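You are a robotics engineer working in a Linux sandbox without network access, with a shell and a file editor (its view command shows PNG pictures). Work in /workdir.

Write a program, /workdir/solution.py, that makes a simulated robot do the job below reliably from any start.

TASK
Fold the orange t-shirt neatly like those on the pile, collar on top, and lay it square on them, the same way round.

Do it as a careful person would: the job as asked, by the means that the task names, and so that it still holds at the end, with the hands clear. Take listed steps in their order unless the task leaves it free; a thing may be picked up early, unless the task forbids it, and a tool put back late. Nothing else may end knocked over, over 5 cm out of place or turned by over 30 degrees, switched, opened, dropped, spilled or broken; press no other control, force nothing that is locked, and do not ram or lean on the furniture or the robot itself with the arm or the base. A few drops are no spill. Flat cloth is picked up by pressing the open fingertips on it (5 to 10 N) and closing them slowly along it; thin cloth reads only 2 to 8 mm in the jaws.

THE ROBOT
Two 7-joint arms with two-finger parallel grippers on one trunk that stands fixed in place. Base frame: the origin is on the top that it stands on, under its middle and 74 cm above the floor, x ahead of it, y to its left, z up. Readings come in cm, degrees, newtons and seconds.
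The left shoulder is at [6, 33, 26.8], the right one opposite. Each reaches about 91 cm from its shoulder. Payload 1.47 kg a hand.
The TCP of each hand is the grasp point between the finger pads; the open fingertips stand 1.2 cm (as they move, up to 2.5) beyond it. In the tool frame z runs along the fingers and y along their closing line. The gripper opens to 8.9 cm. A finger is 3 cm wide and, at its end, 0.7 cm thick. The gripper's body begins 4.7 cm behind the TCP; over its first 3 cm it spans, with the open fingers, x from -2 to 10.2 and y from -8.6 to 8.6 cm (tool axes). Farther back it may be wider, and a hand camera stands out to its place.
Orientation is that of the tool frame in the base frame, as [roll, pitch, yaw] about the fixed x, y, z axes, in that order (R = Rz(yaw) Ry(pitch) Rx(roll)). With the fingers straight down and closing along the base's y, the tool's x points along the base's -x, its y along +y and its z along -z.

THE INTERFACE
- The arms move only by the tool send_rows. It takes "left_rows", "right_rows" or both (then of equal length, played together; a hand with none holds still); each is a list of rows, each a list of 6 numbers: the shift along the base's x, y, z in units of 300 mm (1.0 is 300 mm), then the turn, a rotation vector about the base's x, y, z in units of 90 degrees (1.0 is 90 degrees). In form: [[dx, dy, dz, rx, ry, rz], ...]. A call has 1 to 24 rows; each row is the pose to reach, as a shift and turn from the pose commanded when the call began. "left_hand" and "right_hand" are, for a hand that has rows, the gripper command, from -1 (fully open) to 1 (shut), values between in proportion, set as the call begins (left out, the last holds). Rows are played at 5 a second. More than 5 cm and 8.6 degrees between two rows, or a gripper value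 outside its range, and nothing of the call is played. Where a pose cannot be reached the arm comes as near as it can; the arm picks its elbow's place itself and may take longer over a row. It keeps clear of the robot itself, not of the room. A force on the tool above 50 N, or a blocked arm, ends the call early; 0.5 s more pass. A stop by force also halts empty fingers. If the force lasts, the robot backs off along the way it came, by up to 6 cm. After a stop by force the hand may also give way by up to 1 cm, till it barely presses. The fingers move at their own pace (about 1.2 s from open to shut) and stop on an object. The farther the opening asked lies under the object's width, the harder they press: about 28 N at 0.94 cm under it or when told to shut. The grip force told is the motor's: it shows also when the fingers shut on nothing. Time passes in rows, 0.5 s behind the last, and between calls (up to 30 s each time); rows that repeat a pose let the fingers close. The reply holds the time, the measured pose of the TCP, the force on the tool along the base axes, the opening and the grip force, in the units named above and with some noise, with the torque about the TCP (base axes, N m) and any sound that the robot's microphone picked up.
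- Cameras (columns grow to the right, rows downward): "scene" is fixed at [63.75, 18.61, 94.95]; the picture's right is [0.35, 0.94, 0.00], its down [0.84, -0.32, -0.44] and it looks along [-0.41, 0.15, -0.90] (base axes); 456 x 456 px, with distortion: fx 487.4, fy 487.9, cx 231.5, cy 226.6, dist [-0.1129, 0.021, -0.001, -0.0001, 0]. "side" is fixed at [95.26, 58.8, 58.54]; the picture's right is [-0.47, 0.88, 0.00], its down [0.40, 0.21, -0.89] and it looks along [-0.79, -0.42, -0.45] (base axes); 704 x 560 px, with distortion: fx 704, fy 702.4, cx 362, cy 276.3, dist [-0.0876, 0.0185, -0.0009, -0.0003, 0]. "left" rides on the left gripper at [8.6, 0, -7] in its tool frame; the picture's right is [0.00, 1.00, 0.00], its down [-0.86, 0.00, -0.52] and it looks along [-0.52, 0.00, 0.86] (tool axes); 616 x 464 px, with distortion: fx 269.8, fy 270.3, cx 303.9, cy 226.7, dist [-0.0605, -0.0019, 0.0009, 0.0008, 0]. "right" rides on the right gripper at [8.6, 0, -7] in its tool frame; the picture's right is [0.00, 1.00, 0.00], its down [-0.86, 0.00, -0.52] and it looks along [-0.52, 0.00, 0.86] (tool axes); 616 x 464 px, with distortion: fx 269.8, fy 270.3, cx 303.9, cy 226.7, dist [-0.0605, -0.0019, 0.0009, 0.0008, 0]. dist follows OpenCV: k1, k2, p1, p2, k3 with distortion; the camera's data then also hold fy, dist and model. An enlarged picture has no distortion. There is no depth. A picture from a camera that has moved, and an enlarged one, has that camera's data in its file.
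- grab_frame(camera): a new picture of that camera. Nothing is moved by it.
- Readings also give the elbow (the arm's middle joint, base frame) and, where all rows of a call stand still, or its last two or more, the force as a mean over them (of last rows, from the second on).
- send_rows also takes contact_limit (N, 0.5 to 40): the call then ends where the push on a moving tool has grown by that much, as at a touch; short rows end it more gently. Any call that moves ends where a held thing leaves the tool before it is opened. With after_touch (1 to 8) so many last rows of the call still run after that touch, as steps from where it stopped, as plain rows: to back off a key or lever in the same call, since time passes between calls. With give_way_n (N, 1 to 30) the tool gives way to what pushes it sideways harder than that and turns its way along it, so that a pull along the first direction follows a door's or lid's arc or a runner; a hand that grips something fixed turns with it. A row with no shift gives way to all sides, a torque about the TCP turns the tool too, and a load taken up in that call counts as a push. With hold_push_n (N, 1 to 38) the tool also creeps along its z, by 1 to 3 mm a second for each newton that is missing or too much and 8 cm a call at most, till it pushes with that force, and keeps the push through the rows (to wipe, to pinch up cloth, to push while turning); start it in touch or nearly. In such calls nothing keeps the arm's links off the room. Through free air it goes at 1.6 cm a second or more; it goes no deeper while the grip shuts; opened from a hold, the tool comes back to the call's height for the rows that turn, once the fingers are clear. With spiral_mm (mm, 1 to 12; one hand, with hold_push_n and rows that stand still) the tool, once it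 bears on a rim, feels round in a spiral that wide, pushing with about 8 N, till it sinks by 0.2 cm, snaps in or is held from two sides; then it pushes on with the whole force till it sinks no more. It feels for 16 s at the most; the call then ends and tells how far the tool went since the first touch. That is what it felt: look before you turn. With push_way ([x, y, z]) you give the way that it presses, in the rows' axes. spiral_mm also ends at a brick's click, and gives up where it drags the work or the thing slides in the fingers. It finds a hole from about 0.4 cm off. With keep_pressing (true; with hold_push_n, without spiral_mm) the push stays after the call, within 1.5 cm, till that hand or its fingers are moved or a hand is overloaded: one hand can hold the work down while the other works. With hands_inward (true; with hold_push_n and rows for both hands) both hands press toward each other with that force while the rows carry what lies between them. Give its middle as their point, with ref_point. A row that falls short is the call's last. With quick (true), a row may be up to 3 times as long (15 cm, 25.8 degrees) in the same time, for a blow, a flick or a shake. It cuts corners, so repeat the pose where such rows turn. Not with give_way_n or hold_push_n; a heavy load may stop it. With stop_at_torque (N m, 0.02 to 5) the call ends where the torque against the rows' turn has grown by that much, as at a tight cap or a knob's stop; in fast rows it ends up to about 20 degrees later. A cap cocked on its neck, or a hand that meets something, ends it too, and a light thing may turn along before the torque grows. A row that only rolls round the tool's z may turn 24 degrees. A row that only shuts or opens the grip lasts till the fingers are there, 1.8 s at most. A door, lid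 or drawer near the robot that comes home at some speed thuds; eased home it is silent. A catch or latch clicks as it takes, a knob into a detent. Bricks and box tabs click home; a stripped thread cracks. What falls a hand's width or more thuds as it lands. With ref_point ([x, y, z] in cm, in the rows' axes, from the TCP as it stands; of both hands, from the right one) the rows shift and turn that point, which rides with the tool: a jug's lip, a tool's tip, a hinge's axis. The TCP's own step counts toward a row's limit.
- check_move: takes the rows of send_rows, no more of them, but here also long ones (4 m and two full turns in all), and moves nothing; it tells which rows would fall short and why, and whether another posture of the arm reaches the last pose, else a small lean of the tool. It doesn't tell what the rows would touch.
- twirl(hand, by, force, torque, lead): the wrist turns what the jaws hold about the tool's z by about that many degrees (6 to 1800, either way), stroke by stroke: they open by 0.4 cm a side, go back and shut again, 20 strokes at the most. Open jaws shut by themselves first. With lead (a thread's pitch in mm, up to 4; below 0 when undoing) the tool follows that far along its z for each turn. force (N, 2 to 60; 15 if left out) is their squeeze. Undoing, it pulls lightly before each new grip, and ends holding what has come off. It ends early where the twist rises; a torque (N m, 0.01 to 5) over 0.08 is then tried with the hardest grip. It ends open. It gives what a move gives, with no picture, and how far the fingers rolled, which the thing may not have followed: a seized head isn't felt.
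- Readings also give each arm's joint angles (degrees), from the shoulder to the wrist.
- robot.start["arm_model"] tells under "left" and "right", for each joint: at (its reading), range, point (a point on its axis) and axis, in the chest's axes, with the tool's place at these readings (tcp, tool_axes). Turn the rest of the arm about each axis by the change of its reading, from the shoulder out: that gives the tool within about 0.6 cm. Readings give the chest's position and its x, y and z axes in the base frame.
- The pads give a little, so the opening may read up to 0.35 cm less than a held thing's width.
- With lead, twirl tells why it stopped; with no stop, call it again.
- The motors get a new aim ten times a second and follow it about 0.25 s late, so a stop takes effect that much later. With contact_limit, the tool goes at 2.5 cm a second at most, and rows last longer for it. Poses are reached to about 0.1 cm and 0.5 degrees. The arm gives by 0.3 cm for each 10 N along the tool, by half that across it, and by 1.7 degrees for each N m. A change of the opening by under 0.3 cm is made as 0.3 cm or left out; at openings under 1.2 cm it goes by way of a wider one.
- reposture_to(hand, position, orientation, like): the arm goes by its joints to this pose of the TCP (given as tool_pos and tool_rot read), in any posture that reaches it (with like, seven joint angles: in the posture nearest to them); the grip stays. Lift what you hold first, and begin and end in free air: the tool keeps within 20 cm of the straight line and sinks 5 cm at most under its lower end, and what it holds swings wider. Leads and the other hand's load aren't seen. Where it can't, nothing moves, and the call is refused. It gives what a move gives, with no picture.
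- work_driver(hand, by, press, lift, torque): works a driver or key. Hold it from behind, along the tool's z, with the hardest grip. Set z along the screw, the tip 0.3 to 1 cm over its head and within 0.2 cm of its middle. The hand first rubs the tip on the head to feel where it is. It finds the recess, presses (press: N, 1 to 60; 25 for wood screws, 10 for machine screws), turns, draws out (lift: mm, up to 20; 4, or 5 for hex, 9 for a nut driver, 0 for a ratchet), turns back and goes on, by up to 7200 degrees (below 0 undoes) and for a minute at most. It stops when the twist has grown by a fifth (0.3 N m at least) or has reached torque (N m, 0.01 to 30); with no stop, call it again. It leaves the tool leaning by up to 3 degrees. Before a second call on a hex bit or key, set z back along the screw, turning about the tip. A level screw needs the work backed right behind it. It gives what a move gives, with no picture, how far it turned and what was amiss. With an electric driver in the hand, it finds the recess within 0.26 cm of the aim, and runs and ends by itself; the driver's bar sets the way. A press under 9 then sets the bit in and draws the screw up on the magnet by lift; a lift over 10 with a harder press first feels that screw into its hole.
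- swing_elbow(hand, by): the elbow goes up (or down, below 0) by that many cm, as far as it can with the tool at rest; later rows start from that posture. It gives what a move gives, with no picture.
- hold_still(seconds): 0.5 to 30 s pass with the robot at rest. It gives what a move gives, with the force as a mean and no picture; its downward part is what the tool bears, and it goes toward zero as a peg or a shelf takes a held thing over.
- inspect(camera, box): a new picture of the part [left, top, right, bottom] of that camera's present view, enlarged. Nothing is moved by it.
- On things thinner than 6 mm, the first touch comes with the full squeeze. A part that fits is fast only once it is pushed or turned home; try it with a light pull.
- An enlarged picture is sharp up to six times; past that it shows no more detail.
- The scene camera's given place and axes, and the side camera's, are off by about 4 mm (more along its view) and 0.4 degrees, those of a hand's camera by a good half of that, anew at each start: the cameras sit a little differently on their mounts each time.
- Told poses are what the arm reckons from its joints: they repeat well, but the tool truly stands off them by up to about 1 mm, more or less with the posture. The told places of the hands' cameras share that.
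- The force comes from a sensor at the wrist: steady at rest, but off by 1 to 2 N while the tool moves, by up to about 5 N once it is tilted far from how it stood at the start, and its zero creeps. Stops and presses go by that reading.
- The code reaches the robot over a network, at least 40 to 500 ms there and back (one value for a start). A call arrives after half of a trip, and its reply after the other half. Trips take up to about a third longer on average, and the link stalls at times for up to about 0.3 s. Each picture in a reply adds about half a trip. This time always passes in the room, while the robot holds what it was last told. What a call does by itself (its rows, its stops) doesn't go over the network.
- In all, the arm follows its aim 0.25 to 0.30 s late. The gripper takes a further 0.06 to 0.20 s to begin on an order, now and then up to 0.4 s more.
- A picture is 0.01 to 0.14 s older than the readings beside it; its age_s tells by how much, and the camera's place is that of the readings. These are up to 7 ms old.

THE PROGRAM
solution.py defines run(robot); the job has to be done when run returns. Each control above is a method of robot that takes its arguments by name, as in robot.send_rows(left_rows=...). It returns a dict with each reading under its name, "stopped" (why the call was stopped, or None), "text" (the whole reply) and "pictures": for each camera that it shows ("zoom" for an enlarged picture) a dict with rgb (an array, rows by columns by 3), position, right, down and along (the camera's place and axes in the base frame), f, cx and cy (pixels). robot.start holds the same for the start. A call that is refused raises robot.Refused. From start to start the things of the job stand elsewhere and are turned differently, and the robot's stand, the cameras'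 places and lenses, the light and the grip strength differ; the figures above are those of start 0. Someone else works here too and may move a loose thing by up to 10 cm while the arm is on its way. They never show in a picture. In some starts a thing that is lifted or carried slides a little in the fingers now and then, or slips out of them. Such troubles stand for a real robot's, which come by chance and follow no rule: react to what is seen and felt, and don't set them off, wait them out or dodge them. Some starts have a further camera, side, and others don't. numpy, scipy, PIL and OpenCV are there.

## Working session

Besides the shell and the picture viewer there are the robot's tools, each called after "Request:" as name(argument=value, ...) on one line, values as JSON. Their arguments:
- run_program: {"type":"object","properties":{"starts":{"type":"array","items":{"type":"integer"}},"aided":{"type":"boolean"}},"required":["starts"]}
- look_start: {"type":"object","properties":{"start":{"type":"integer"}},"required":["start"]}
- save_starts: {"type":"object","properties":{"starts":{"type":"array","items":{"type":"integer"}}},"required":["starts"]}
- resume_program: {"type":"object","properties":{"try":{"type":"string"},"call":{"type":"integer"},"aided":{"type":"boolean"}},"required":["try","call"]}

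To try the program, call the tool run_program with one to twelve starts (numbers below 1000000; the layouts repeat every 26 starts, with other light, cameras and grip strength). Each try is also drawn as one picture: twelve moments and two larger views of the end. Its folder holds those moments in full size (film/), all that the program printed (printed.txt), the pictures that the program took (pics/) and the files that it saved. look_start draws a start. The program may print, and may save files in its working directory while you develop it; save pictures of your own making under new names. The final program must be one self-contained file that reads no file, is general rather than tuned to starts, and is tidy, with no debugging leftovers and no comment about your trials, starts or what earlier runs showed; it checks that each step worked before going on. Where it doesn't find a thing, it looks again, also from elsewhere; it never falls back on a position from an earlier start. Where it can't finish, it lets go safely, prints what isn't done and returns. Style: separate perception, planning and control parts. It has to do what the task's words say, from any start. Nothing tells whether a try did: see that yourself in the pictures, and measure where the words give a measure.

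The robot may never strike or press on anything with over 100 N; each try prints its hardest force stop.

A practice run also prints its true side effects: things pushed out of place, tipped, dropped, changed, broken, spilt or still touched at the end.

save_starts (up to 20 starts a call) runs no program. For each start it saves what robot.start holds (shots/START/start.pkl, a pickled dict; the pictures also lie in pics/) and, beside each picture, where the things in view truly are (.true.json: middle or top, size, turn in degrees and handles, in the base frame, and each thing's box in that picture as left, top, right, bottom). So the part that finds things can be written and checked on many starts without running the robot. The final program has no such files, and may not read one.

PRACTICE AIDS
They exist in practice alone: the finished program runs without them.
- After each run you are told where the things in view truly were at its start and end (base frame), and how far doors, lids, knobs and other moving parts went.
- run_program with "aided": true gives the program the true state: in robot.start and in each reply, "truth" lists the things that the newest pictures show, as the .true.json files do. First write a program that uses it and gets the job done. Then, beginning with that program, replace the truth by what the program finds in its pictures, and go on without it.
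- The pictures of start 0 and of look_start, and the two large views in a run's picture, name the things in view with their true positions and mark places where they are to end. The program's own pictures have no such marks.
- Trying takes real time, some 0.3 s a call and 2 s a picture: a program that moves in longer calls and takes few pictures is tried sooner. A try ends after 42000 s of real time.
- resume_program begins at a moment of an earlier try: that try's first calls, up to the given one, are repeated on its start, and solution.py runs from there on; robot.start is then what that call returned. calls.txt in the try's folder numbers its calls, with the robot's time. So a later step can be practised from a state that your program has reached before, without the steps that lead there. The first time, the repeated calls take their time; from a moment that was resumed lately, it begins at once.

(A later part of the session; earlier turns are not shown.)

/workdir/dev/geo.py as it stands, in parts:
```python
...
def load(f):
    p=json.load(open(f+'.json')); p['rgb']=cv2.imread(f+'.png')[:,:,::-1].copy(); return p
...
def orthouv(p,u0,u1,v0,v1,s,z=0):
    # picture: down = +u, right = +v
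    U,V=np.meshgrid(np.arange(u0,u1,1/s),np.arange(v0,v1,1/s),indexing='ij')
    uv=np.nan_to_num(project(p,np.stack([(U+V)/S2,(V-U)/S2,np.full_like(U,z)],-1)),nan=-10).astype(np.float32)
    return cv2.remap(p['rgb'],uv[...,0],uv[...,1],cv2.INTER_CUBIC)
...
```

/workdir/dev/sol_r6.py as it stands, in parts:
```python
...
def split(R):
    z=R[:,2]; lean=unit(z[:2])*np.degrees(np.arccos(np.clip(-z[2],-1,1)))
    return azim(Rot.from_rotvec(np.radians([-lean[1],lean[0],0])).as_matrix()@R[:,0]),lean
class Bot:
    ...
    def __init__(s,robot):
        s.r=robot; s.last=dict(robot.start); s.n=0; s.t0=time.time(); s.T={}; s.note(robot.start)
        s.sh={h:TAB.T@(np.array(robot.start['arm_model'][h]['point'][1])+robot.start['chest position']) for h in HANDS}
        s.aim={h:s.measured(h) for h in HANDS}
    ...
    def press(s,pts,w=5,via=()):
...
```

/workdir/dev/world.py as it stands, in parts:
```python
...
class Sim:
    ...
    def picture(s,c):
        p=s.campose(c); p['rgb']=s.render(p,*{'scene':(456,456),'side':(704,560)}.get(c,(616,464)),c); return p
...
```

View /workdir/out/a.png

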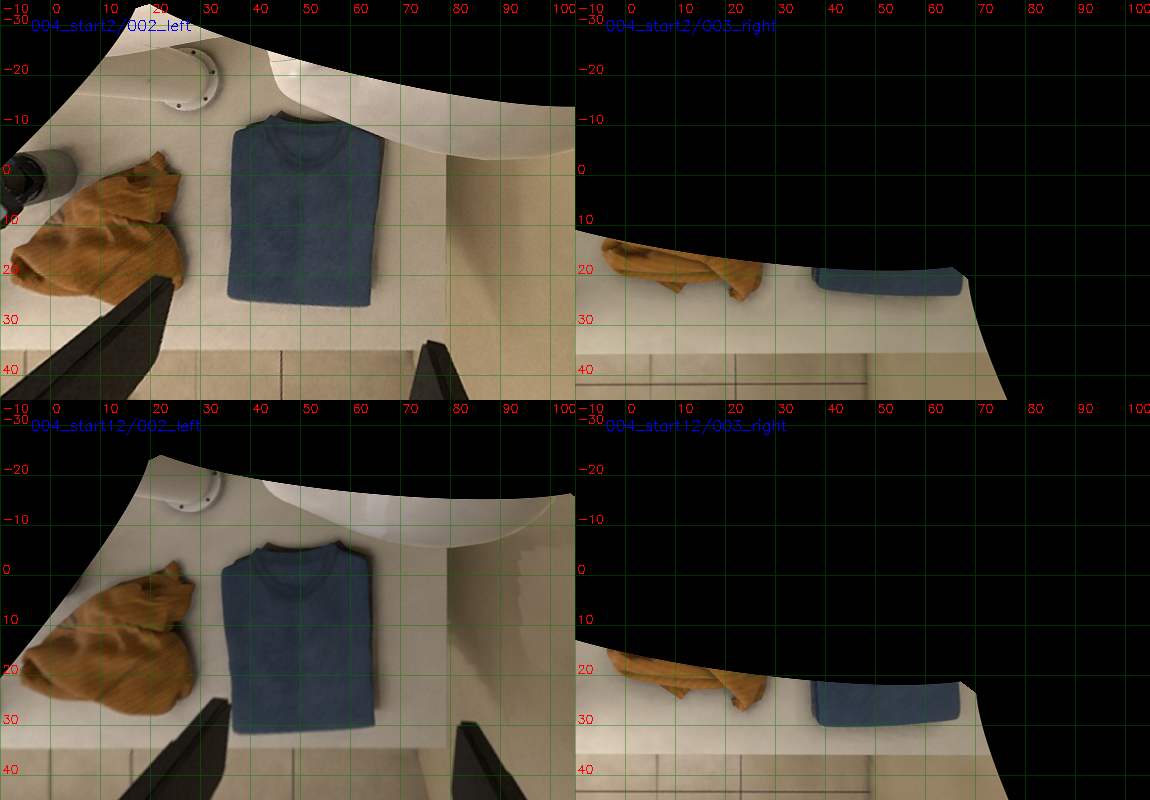

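```bash
mkdir -p /workdir/src; cd /workdir; cat > src/a_head.py <<'E'
"""Fold the crumpled t-shirt and lay it square on the pile.

The shirt is spread by its two sleeve tips, hung from one of its side fold lines and laid down with a
reversal, which tucks both sides under. The strip is then lifted at its cross fold and laid on the pile.

All places are in bench axes, in cm: u toward the bench's front edge, v along the bench, z up.
Azimuths are in degrees from u toward v.
"""
from dataclasses import dataclass, replace

import cv2
import numpy as np
from scipy.spatial.transform import Rotation

BENCH_AXES = Rotation.from_euler("z", -45, degrees=True).as_matrix()
HANDS = ("left", "right")


class Trouble(Exception):
    """A step did not work."""


def vec(*values):
    return np.array(values, float)


def unit(vector):
    return np.asarray(vector, float) / (np.linalg.norm(vector) + 1e-9)


def heading(degrees):
    return vec(np.cos(np.radians(degrees)), np.sin(np.radians(degrees)))


def azimuth(vector):
    return float(np.degrees(np.arctan2(vector[1], vector[0])))


def left_of(direction):
    return vec(-direction[1], direction[0])


def wrap(degrees):
    return (degrees + 180) % 360 - 180


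def at(point, z):
    return vec(point[0], point[1], z)


E
cat > src/b_perception.py <<'E'
# ---------------------------------------------------------------------------------------------- perception

MAP_CORNER, MAP_SIZE, MAP_CELL = vec(-36, -20), vec(84, 135), 0.25
PILE_HEIGHT = 3.9


@dataclass(frozen=True)
class Pile:
    """The pile's top shirt. Its yaw is the azimuth from the collar to the folded end."""
    centre: np.ndarray
    yaw: float
    width: float
    length: float

    def point(self, along, across):
        return self.centre + heading(self.yaw) * along + heading(self.yaw + 90) * across

    def local(self, points):
        offsets = np.asarray(points)[..., :2] - self.centre
        return offsets @ heading(self.yaw), offsets @ heading(self.yaw + 90)

    def surface(self, point):
        """Height of whatever cloth would lie on at this point."""
        along, across = self.local(point)
        inside = min(self.length / 2 - abs(along), self.width / 2 - abs(across))
        return PILE_HEIGHT * float(np.clip((inside + 2) / 2, 0, 1))


@dataclass(frozen=True)
class Grip:
    """A place to pinch, and the azimuth of the ridge that the fingers are to raise there."""
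    point: np.ndarray
    ridge: float


@dataclass(frozen=True)
class Line:
    point: np.ndarray
    direction: np.ndarray
    scatter: float

    @staticmethod
    def through(points):
        """Robust fit, directed from the first point to the last."""
        fit = cv2.fitLine(points.astype(np.float32), cv2.DIST_HUBER, 0.3, 0.01, 0.01).ravel().astype(float)
        direction = fit[:2] * (1 if fit[:2] @ (points[-1] - points[0]) >= 0 else -1)
        return Line(fit[2:], direction, float(np.std((points - fit[2:]) @ left_of(direction))))

    def nearest(self, point):
        return self.point + self.direction * ((point - self.point) @ self.direction)


def project(picture, points):
    """Pixel positions of points; those out of view fall outside the picture."""
    rays = points @ BENCH_AXES.T - np.asarray(picture["position"])
    depth = np.maximum(rays @ np.asarray(picture["along"]), 1e-3)
    x, y = rays @ np.asarray(picture["right"]) / depth, rays @ np.asarray(picture["down"]) / depth
    radius2 = x * x + y * y
    k1, k2, p1, p2, k3 = picture["dist"]
    gain = 1 + radius2 * (k1 + radius2 * (k2 + radius2 * k3))
    column = picture["f"] * (x * gain + 2 * p1 * x * y + p2 * (radius2 + 2 * x * x)) + picture["cx"]
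    row = picture["fy"] * (y * gain + 2 * p2 * x * y + p1 * (radius2 + 2 * y * y)) + picture["cy"]
    return [np.where(radius2 < 3, value, -99).astype(np.float32) for value in (column, row)]


class TopView:
    """A picture mapped onto a level plane, its cells sorted by colour."""

    def __init__(self, picture, z):
        axes = [np.arange(0, size, MAP_CELL) + corner for size, corner in zip(MAP_SIZE, MAP_CORNER)]
        self.u, self.v = np.meshgrid(*axes, indexing="ij")
        column, row = project(picture, np.stack([self.u, self.v, np.full_like(self.u, z)], -1))
        rows, columns = picture["rgb"].shape[:2]
        self.seen = (column > 1) & (column < columns - 2) & (row > 1) & (row < rows - 2)
        smooth = cv2.GaussianBlur(picture["rgb"].astype(np.float32), (0, 0), 0.8)
        red, green, blue = cv2.split(cv2.remap(smooth, column, row, cv2.INTER_LINEAR) + 1)
        self.warmth, self.light = np.log(red / blue), green
        bright = np.percentile(smooth[..., 1], 90)
        self.orange = self.seen & (self.warmth > 0.75) & (red > 1.25 * green) & (red > 0.15 * bright)
        self.blue = self.seen & (self.warmth < -0.1) & (blue > 0.15 * bright)
        self.bare = self.seen & ~self.orange & ~self.blue & (green > 0.35 * bright)

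    def shirt(self):
        return Outline.of(self.orange, self.bare | self.blue, "orange shirt")

    def pile(self):
        return Outline.of(self.blue, self.bare, "pile")


@dataclass(frozen=True)
class Outline:
    """A counter-clockwise contour with a point every MAP_CELL; `real` marks where nothing hides the edge."""
    points: np.ndarray
    real: np.ndarray

    @staticmethod
    def of(mask, background, name):
        mask = cv2.morphologyEx(mask.astype(np.uint8), cv2.MORPH_OPEN, np.ones((3, 3), np.uint8))
        contours = cv2.findContours(mask, cv2.RETR_EXTERNAL, cv2.CHAIN_APPROX_NONE)[0]
        largest = max(contours, key=cv2.contourArea, default=None)
        if largest is None or cv2.contourArea(largest) * MAP_CELL ** 2 < 60:
            raise Trouble(f"the {name} is not in view")
        cells = largest[:, 0, ::-1].astype(np.float32)
        if cv2.contourArea(cells, oriented=True) < 0:
            cells = cells[::-1]
        cells = np.mean([np.roll(cells, shift, 0) for shift in (-1, 0, 1)], 0)
        arc = np.r_[0, np.cumsum(np.linalg.norm(np.diff(cells, axis=0), axis=1))]
        cells = np.stack([np.interp(np.arange(0, arc[-1]), arc, cells[:, k]) for k in (0, 1)], 1)
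        beside_background = cv2.dilate(background.astype(np.uint8), np.ones((9, 9), np.uint8))
        return Outline(cells * MAP_CELL + MAP_CORNER, beside_background[tuple(np.round(cells).astype(int).T)] > 0)

    def area(self):
        return cv2.contourArea(self.points.astype(np.float32))

    def extreme(self, direction, among=True):
        """Index of the point that lies farthest that way."""
        return int(np.argmax(np.where(self.real & among, self.points @ direction, -np.inf)))

    def edge(self, index, start, stop):
        """Line through the stretch from `start` to `stop` cm past the index (before it, if negative)."""
        steps = np.linspace(start, stop, int(abs(stop - start) / MAP_CELL)) / MAP_CELL
        indices = (index + np.round(steps).astype(int)) % len(self.points)
        if self.real[indices].mean() < 0.7:
            raise Trouble("an edge of the shirt is hidden")
        return Line.through(self.points[indices[self.real[indices]]])

    def box_yaw(self, near):
        """Azimuth of that side of the tightest box which runs nearest to `near`."""
        angle = cv2.minAreaRect(self.points.astype(np.float32))[2]
        return near + (angle - near + 45) % 90 - 45


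def find_pile(picture):
    """The pile, from a picture that shows all of it."""
    outline = TopView(picture, PILE_HEIGHT).pile()
    (u, v), sizes, angle = cv2.minAreaRect(outline.points.astype(np.float32))
    pile = Pile(vec(u, v), angle + (0 if sizes[0] > sizes[1] else 90), min(sizes), max(sizes))
    if outline.real.mean() < 0.85 or outline.area() < 0.85 * pile.width * pile.length or pile.width < 20:
        raise Trouble("the pile is not wholly in view")
    along, across = pile.local(outline.points)
    corners = np.abs(across) > pile.width / 2 - 3
    collar_ahead = along[corners].max() < -along[corners].min()
    return fit_pile(outline, replace(pile, yaw=wrap(pile.yaw + 180 * collar_ahead)), resize=True)


def track_pile(picture, pile):
    """The pile's present place, from a picture in which it may be partly hidden."""
    outline = TopView(picture, PILE_HEIGHT).pile()
    guess = replace(pile, yaw=outline.box_yaw(pile.yaw))
    along, across = guess.local(outline.points)
    return fit_pile(outline, replace(guess, centre=guess.point(along.max() - pile.length / 2,
                                                               across.min() + pile.width / 2)))


def fit_pile(outline, pile, resize=False):
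    """Refine the pile by its two long sides and its folded end."""
    points = outline.points[outline.real]
    for band in (2.5, 1.5, 1.0):
        along, across = pile.local(points)
        sides = [(np.abs(across - sign * pile.width / 2) < band) & (np.abs(along) < pile.length / 2 - 4)
                 for sign in (-1, 1)]
        end = (np.abs(along - pile.length / 2) < band) & (np.abs(across) < pile.width / 2 - 2)
        sides = {sign: side for sign, side in zip((-1, 1), sides) if side.sum() * MAP_CELL > 10}
        if end.sum() * MAP_CELL < 8 or len(sides) < 1 + resize:
            raise Trouble("too little of the pile's edges shows")
        slopes = [np.polyfit(along[side], across[side], 1)[0] for side in sides.values()]
        slopes += [-np.polyfit(across[end], along[end], 1)[0]]
        weights = [side.sum() ** 2 for side in sides.values()] + [2 * end.sum() ** 2]
        pile = replace(pile, yaw=pile.yaw + np.degrees(np.average(slopes, weights=weights)))
        along, across = pile.local(points)
        if resize:
            pile = replace(pile, width=np.median(across[sides[1]]) - np.median(across[sides[-1]]),
                           length=np.median(along[end]) - along.min())
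        sideways = np.mean([np.median(across[side]) - sign * pile.width / 2 for sign, side in sides.items()])
        pile = replace(pile, centre=pile.point(np.median(along[end]) - pile.length / 2, sideways))
    return pile


def find_loose_sleeve(picture):
    """The heap's middle, and a grip on the sleeve that stands out from its longest chord."""
    outline = TopView(picture, 1.5).shirt()
    if outline.real.mean() < 0.9:
        raise Trouble("the heap is not wholly in view")
    points = outline.points
    distances = np.linalg.norm(points[:, None] - points[None], axis=2)
    first, second = points[list(np.unravel_index(distances.argmax(), distances.shape))]
    outward = left_of(unit(second - first))
    if np.ptp(np.r_[points.dot(outward).max(), first @ outward]) < first @ outward - points.dot(outward).min():
        outward = -outward
    heights = points @ outward
    tip = points[heights > heights.max() - 1.5].mean(0)
    return points.mean(0), Grip(tip - 2.6 * outward, azimuth(outward) - 25)


def find_trailing_sleeve(picture):
    """A grip on the top edge of the sleeve that stays on the bench while the other one is held up."""
    outline = TopView(picture, 0.5).shirt()
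    corner = outline.extreme(heading(-135))
    cuff, top = outline.edge(corner, 1.5, 11), outline.edge(corner, -1.5, -8)
    angle = wrap(azimuth(top.direction) - azimuth(cuff.direction))
    if not 55 < angle < 130 or max(cuff.scatter, top.scatter) > 0.7:
        raise Trouble("no cuff lies at the shirt's near end")
    point = top.nearest(outline.points[corner]) + 5.2 * top.direction - 0.7 * left_of(top.direction)
    return Grip(point, azimuth(top.direction) - 8)


def find_hem(picture, inset):
    """A grip on the hem, `inset` from its corner nearest the bench's front edge."""
    outline = TopView(picture, 0.5).shirt()
    corner = outline.extreme(heading(-30))
    hem = outline.edge(corner, 2, 18)
    if abs(wrap(azimuth(hem.direction) - 105)) > 35 or hem.scatter > 0.8:
        raise Trouble("the hem does not lie straight")
    point = hem.nearest(outline.points[corner]) + inset * hem.direction + 1.9 * left_of(hem.direction)
    return Grip(point, azimuth(hem.direction) - 90)


def find_shoulder(picture, outset):
    """A grip on the shoulder seam, `outset` from the collar's corner; its ridge points to the hem."""
    outline = TopView(picture, 0.5).shirt()
    corner = outline.extreme(heading(-110), among=outline.points[:, 0] < 22)
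    seam = outline.edge(corner, 2, 12)
    if abs(azimuth(seam.direction)) > 35 or seam.scatter > 0.6:
        raise Trouble("the shoulder does not lie straight")
    point = seam.nearest(outline.points[corner]) + outset * seam.direction + 1.9 * left_of(seam.direction)
    return Grip(point, azimuth(seam.direction) + 77)


@dataclass(frozen=True)
class Strip:
    """The shirt with both sides tucked under, measured along it from the collar."""
    yaw: float
    collar: float
    length: float
    along: np.ndarray
    across: np.ndarray

    def edges(self, distance):
        """The points of its back edge and its front edge at that distance from the collar."""
        near = self.across[np.abs(self.along - distance) < 3]
        if near.size == 0 or np.ptp(near) < 15:
            raise Trouble("an edge of the strip is hidden")
        sides = near[near > (near.min() + near.max()) / 2], near[near < (near.min() + near.max()) / 2]
        return [heading(self.yaw) * (self.collar + distance) + heading(self.yaw + 90) * np.median(side)
                for side in sides]

    def width(self, distance):
        back, front = self.edges(distance)
        return float(np.linalg.norm(back - front))


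def find_strip(picture):
    outline = TopView(picture, 1.0).shirt()
    yaw = outline.box_yaw(90)
    points = outline.points[outline.real]
    along, across = points @ heading(yaw), points @ heading(yaw + 90)
    middle = (np.abs(along - along.min() - 28) < 18)
    slopes = [np.polyfit(along[side], across[side], 1)[0]
              for side in (middle & (across > across.mean()), middle & (across < across.mean())) if side.sum() > 40]
    if len(slopes) < 2:
        raise Trouble("the strip is not wholly in view")
    yaw += np.degrees(np.mean(slopes))
    along, across = points @ heading(yaw), points @ heading(yaw + 90)
    collar = np.mean([along[side].min() for side in (across > across.mean(), across < across.mean())])
    return Strip(yaw, collar, along.max() - collar, along - collar, across)


def overhangs(picture, pile):
    """How far the folded shirt reaches past the pile's collar end, folded end, near side and far side."""
    outline = TopView(picture, PILE_HEIGHT + 1.5).shirt()
    if outline.real.mean() < 0.85:
        raise Trouble("the folded shirt is not wholly in view")
    along, across = pile.local(outline.points)
    return vec(-along.min(), along.max(), -across.min(), across.max()) - np.repeat([pile.length, pile.width], 2) / 2


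E
cat > dev/pt.py <<'E'
import sys,glob,json,re,time,numpy as np,cv2
sys.path.insert(0,'dev'); import geo
exec(open('src/a_head.py').read()+open('src/b_perception.py').read())
r=lambda x:np.round(x,1).tolist()
def truth(k):
    T={}
    for f in glob.glob(f'shots/{k%26}/pics/*.true.json'):
        for t in json.load(open(f))['things']: T['o' if 'orange' in t['name'] else 'top' if t['centre'][2]>2 else 'low']=t
    return T
def pic(d,cam,i): return geo.load(sorted(glob.glob(f'{d}/pics/*_{cam}.png'))[i][:-4])
def tr(f,*a):
    try: return f(*a)
    except Trouble as e: return str(e)
if __name__=='__main__':
  for d in sorted(glob.glob('runs/00[47]_*')):
    k=int(d.split('start')[1]); T=truth(k); p=pic(d,'left',1); print(d); t0=time.time()
    P=tr(find_pile,p); t0=time.time()-t0
    if isinstance(P,str) or 'top' not in T: print('  pile',P)
    else:
        c=(BENCH_AXES.T@T['top']['centre'])[:2]; a=T['top']['yaw']-45; Q=Pile(c,a,28.6,37.2); print('  pile fold-mid err',r(Q.local(P.point(P.length/2,0))-vec(18.6,0)),'yaw',r(P.yaw-a),'size',r([P.width,P.length]),'t %.2f'%t0)
    A=(BENCH_AXES.T@T['o']['own_corners'][2])[:2]; C=(BENCH_AXES.T@T['o']['centre'])[:2]; rot=azimuth(A-C)-azimuth([13.6,-6.2]); pA=A+heading(rot)*-2.6+heading(rot+90)*-.9
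    g=tr(find_loose_sleeve,p); print('  A',g if isinstance(g,str) else (r([(g[1].point-pA)@heading(rot),(g[1].point-pA)@heading(rot+90)]),r(g[1].ridge-rot),r(g[0]-C)))
    if '007' in d:
        L=open(d+'/log.txt').read(); pr=re.findall(r'\] press.*\n +l \[([^\]]*)\].*\n +r \[([^\]]*)\]',L)
        g=tr(find_trailing_sleeve,pic(d,'right',2)); print('  B',g if isinstance(g,str) else (r(g.point),r(g.ridge)),pr[1][1])
        g=tr(find_hem,pic(d,'left',2),9.6); print('  H',g if isinstance(g,str) else (r(g.point),r(g.ridge)),pr[2][0])
        if k!=5:
            g=tr(find_shoulder,pic(d,'right',3),7.7); print('  S',g if isinstance(g,str) else (r(g.point),r(g.ridge)),pr[3][1])
            g=tr(find_strip,pic(d,'right',4)); print('  strip',g if isinstance(g,str) else (r(g.yaw),r(g.collar),r(g.length),[tr(lambda y:r(g.width(y)),y) for y in(8,20,36)]))
E
python3 dev/pt.py
```

```text
runs/004_start1
  pile fold-mid err [-1.8, -0.1] yaw 0.2 size [26.3, 34.7] t 0.04
  A the heap is not wholly in view
runs/004_start10
  pile fold-mid err [-1.8, 0.2] yaw -0.0 size [26.3, 34.4] t 0.03
  A ([1.1, 3.2], -45.7, [-1.8, 0.2])
runs/004_start12
  pile fold-mid err [-2.2, 0.5] yaw 0.5 size [26.5, 34.2] t 0.03
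  A ([0.4, 2.9], -59.0, [-0.6, -0.2])
runs/004_start13
  pile fold-mid err [-1.5, 0.1] yaw 0.2 size [26.4, 34.6] t 0.03
  A the heap is not wholly in view
runs/004_start17
  pile fold-mid err [-2.4, -0.1] yaw -0.4 size [26.4, 34.3] t 0.03
  A the heap is not wholly in view
runs/004_start2
  pile fold-mid err [-1.8, -0.2] yaw -0.0 size [26.4, 34.2] t 0.03
  A the heap is not wholly in view
runs/004_start20
  pile fold-mid err [-2.6, 0.2] yaw -0.1 size [26.1, 34.4] t 0.03
  A the heap is not wholly in view
runs/004_start25
  pile Pile(centre=array([12.34511039, 76.64237149]), yaw=np.float64(2.223862068627889), width=np.float64(26.379038222519757), length=np.float64(34.72122284398866))
  A the heap is not wholly in view
runs/004_start3
  pile fold-mid err [-1.8, -0.2] yaw 0.2 size [26.2, 34.5] t 0.03
  A the heap is not wholly in view
runs/004_start4
  pile fold-mid err [-1.3, 0.3] yaw -0.3 size [26.5, 34.8] t 0.03
  A the heap is not wholly in view
runs/004_start5
  pile fold-mid err [-1.7, 0.5] yaw -0.1 size [26.6, 35.0] t 0.03
  A the heap is not wholly in view
runs/004_start9
  pile fold-mid err [-2.1, -0.2] yaw 0.1 size [26.1, 34.5] t 0.03
  A the heap is not wholly in view
runs/007_start0
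  pile fold-mid err [-1.5, -0.8] yaw -0.7 size [26.2, 33.5] t 0.03
  A ([1.0, 3.7], -58.8, [-1.5, 0.3])
  B an edge of the shirt is hidden 5.5, 47.3, 2.5
  H ([25.0, 43.7], 13.9) 24.5, 44.5, 2.6
  S ([15.7, 16.7], 74.2) 12.2, 17.7, 2.7
  strip (91.7, 5.5, 41.8, [24.3, 24.5, 25.3])
runs/007_start13
  pile fold-mid err [-1.1, -0.5] yaw -0.2 size [26.6, 34.2] t 0.03
  A ([1.0, 3.4], -65.3, [-1.3, -0.4])
  B ([2.3, 46.0], 70.0) 2.7, 45.3, 2.5
  H ([24.4, 42.1], 12.1) 22.9, 44.6, 2.5
  S ([15.2, 17.4], 73.3) 12.3, 16.0, 2.5
  strip (93.9, 5.5, 41.2, [24.7, 24.3, 24.5])
runs/007_start16
  pile fold-mid err [-1.2, 0.0] yaw 0.0 size [26.9, 34.6] t 0.03
  A ([1.2, 3.9], -57.9, [-1.5, 0.7])
  B ([6.8, 46.4], 57.9) 6.3, 46.5, 2.5
  H ([25.2, 43.5], 14.3) 23.4, 45.4, 2.7
  S ([16.2, 17.4], 77.0) 14.1, 15.4, 2.6
  strip (93.3, 6.2, 40.6, [24.2, 23.0, 23.3])
runs/007_start3
  pile fold-mid err [-1.2, -0.5] yaw 0.2 size [26.1, 33.8] t 0.02
  A ([1.0, 3.4], -59.3, [-1.3, -1.0])
  B ([11.9, 39.9], 82.0) 11.8, 39.5, 2.5
  H ([25.2, 43.3], 12.6) 24.3, 42.9, 2.6
  S ([15.8, 15.8], 78.0) 14.7, 15.5, 2.5
  strip (90.7, 5.5, 41.1, [24.0, 24.1, 24.0])
runs/007_start5
  pile fold-mid err [-1.0, 0.4] yaw -0.2 size [26.6, 34.3] t 0.03
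  A ([1.5, 3.9], -57.9, [-1.2, 1.0])
  B ([7.9, 45.1], 66.6) 7.5, 44.7, 2.5
  H ([25.1, 44.3], 18.4) 24.4, 45.0, 2.4
runs/007_start7
  pile fold-mid err [-1.0, 0.2] yaw 0.0 size [26.4, 34.1] t 0.03
  A ([1.6, 3.5], -59.4, [-1.2, -0.0])
  B ([7.6, 41.6], 79.0) 8.0, 40.6, 2.5
  H ([25.7, 43.8], 14.9) 24.5, 42.8, 2.5
  S ([15.2, 18.5], 72.4) 15.1, 18.9, 2.3
  strip (89.2, 7.2, 40.8, [24.5, 24.5, 25.3])
```

```bash
cd /workdir; python3 - <<'E'
import json,glob
for k in (0,3,5,13):
    S=set()
    for f in glob.glob(f'shots/{k}/pics/*.true.json'):
        for t in json.load(open(f))['things']:
            if 'folded' in t['name']: t.pop('box'); S.add(json.dumps(t))
    print(k,*S,sep='\n  ')
E
cat > dev/v1.py <<'E'
exec(open('dev/pt.py').read().split("if __name__")[0])
ims=[]
for k in(3,13):
    p=pic(f'runs/007_start{k}','left',1); T=truth(k); c=(BENCH_AXES.T@T['top']['centre'])[:2]; B=(c[0]-24,c[0]+24,c[1]-22,c[1]+22,15)
    im=geo.orthouv(p,*B,3.9).copy(); im=np.clip(im*1.3,0,255).astype(np.uint8)
    for n,col in(('top',(255,0,0)),('low',(0,255,0))):
        t=T[n]; Q=Pile((BENCH_AXES.T@t['centre'])[:2],t['yaw']-45,*t['size'][:2]); q=np.array([Q.point(a*Q.length/2,b*Q.width/2) for a,b in((1,1),(1,-1),(-1,-1),(-1,1))])
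        cv2.polylines(im,[np.round((q-[B[0],B[2]])[:,::-1]*15).astype(np.int32)],True,col,1)
    o=TopView(p,3.9).pile(); cv2.polylines(im,[np.round((o.points-[B[0],B[2]])[:,::-1]*15).astype(np.int32)],True,(255,255,0),1); ims.append(im)
cv2.imwrite('out/a.png',np.hstack(ims)[:,:,::-1])
E
python3 dev/v1.py
```

```text
Traceback (most recent call last):
  File "<stdin>", line 6, in <module>
KeyError: 'box'
```

View /workdir/out/a.png

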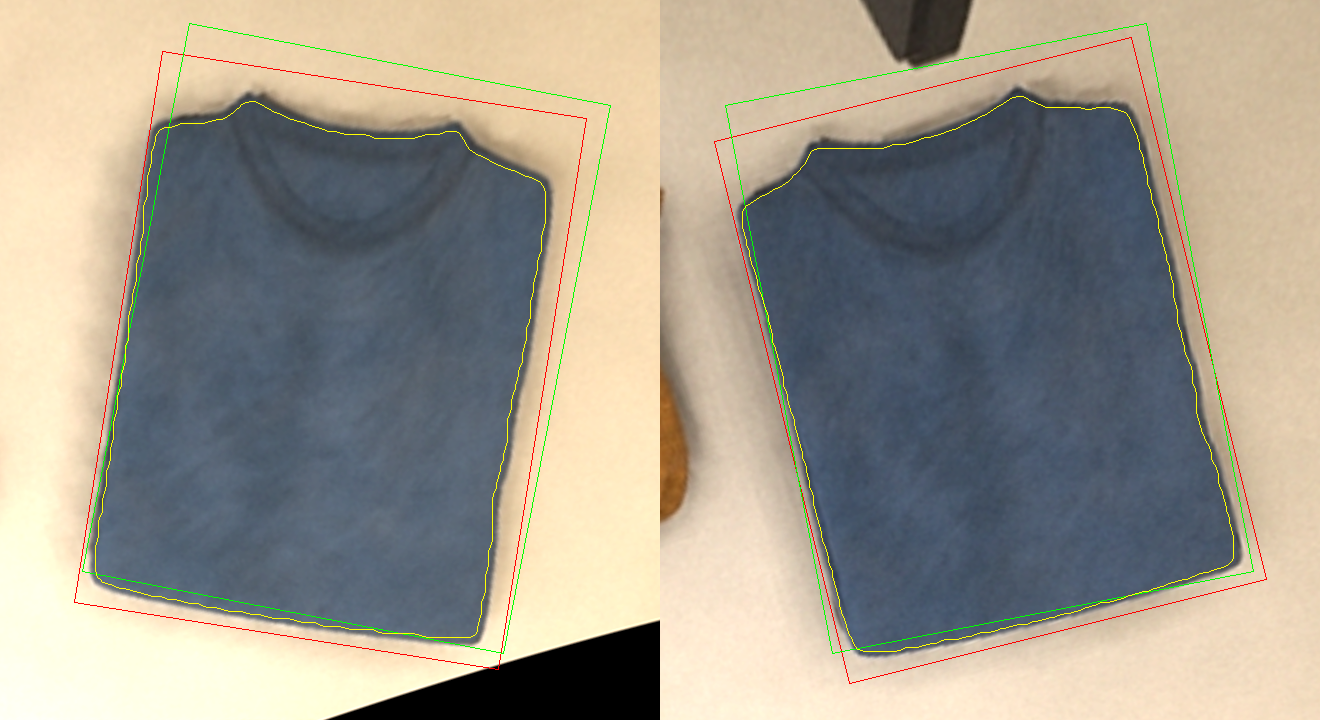

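```bash
cd /workdir; cat > dev/v2.py <<'E'
exec(open('dev/pt.py').read().split("if __name__")[0])
ims=[]
for k in(0,3,5,13,16,7):
    p=pic(f'runs/007_start{k}','left',1); T=truth(k); A=(BENCH_AXES.T@T['o']['own_corners'][2])[:2]; C=(BENCH_AXES.T@T['o']['centre'])[:2]; rot=azimuth(A-C)-azimuth([13.6,-6.2]); pA=A+heading(rot)*-2.6+heading(rot+90)*-.9
    B=(A[0]-16,A[0]+6,A[1]-14,A[1]+10,19); im=np.clip(geo.orthouv(p,*B,1.5)*1.2,0,255).astype(np.uint8); q=lambda x:tuple(np.round((x-[B[0],B[2]])[::-1]*19).astype(int).tolist())
    g=find_loose_sleeve(p)[1]; cv2.circle(im,q(A),4,(255,0,0),-1); cv2.line(im,q(pA-heading(rot+90)*3),q(pA+heading(rot+90)*3),(0,255,0),2); cv2.line(im,q(g.point-heading(g.ridge+90)*3),q(g.point+heading(g.ridge+90)*3),(0,0,255),2); ims.append(im[:418,:456])
cv2.imwrite('out/a.png',np.vstack([np.hstack(ims[:3]),np.hstack(ims[3:])])[:,:,::-1])
E
python3 dev/v2.py
```

```text
(no output)
```

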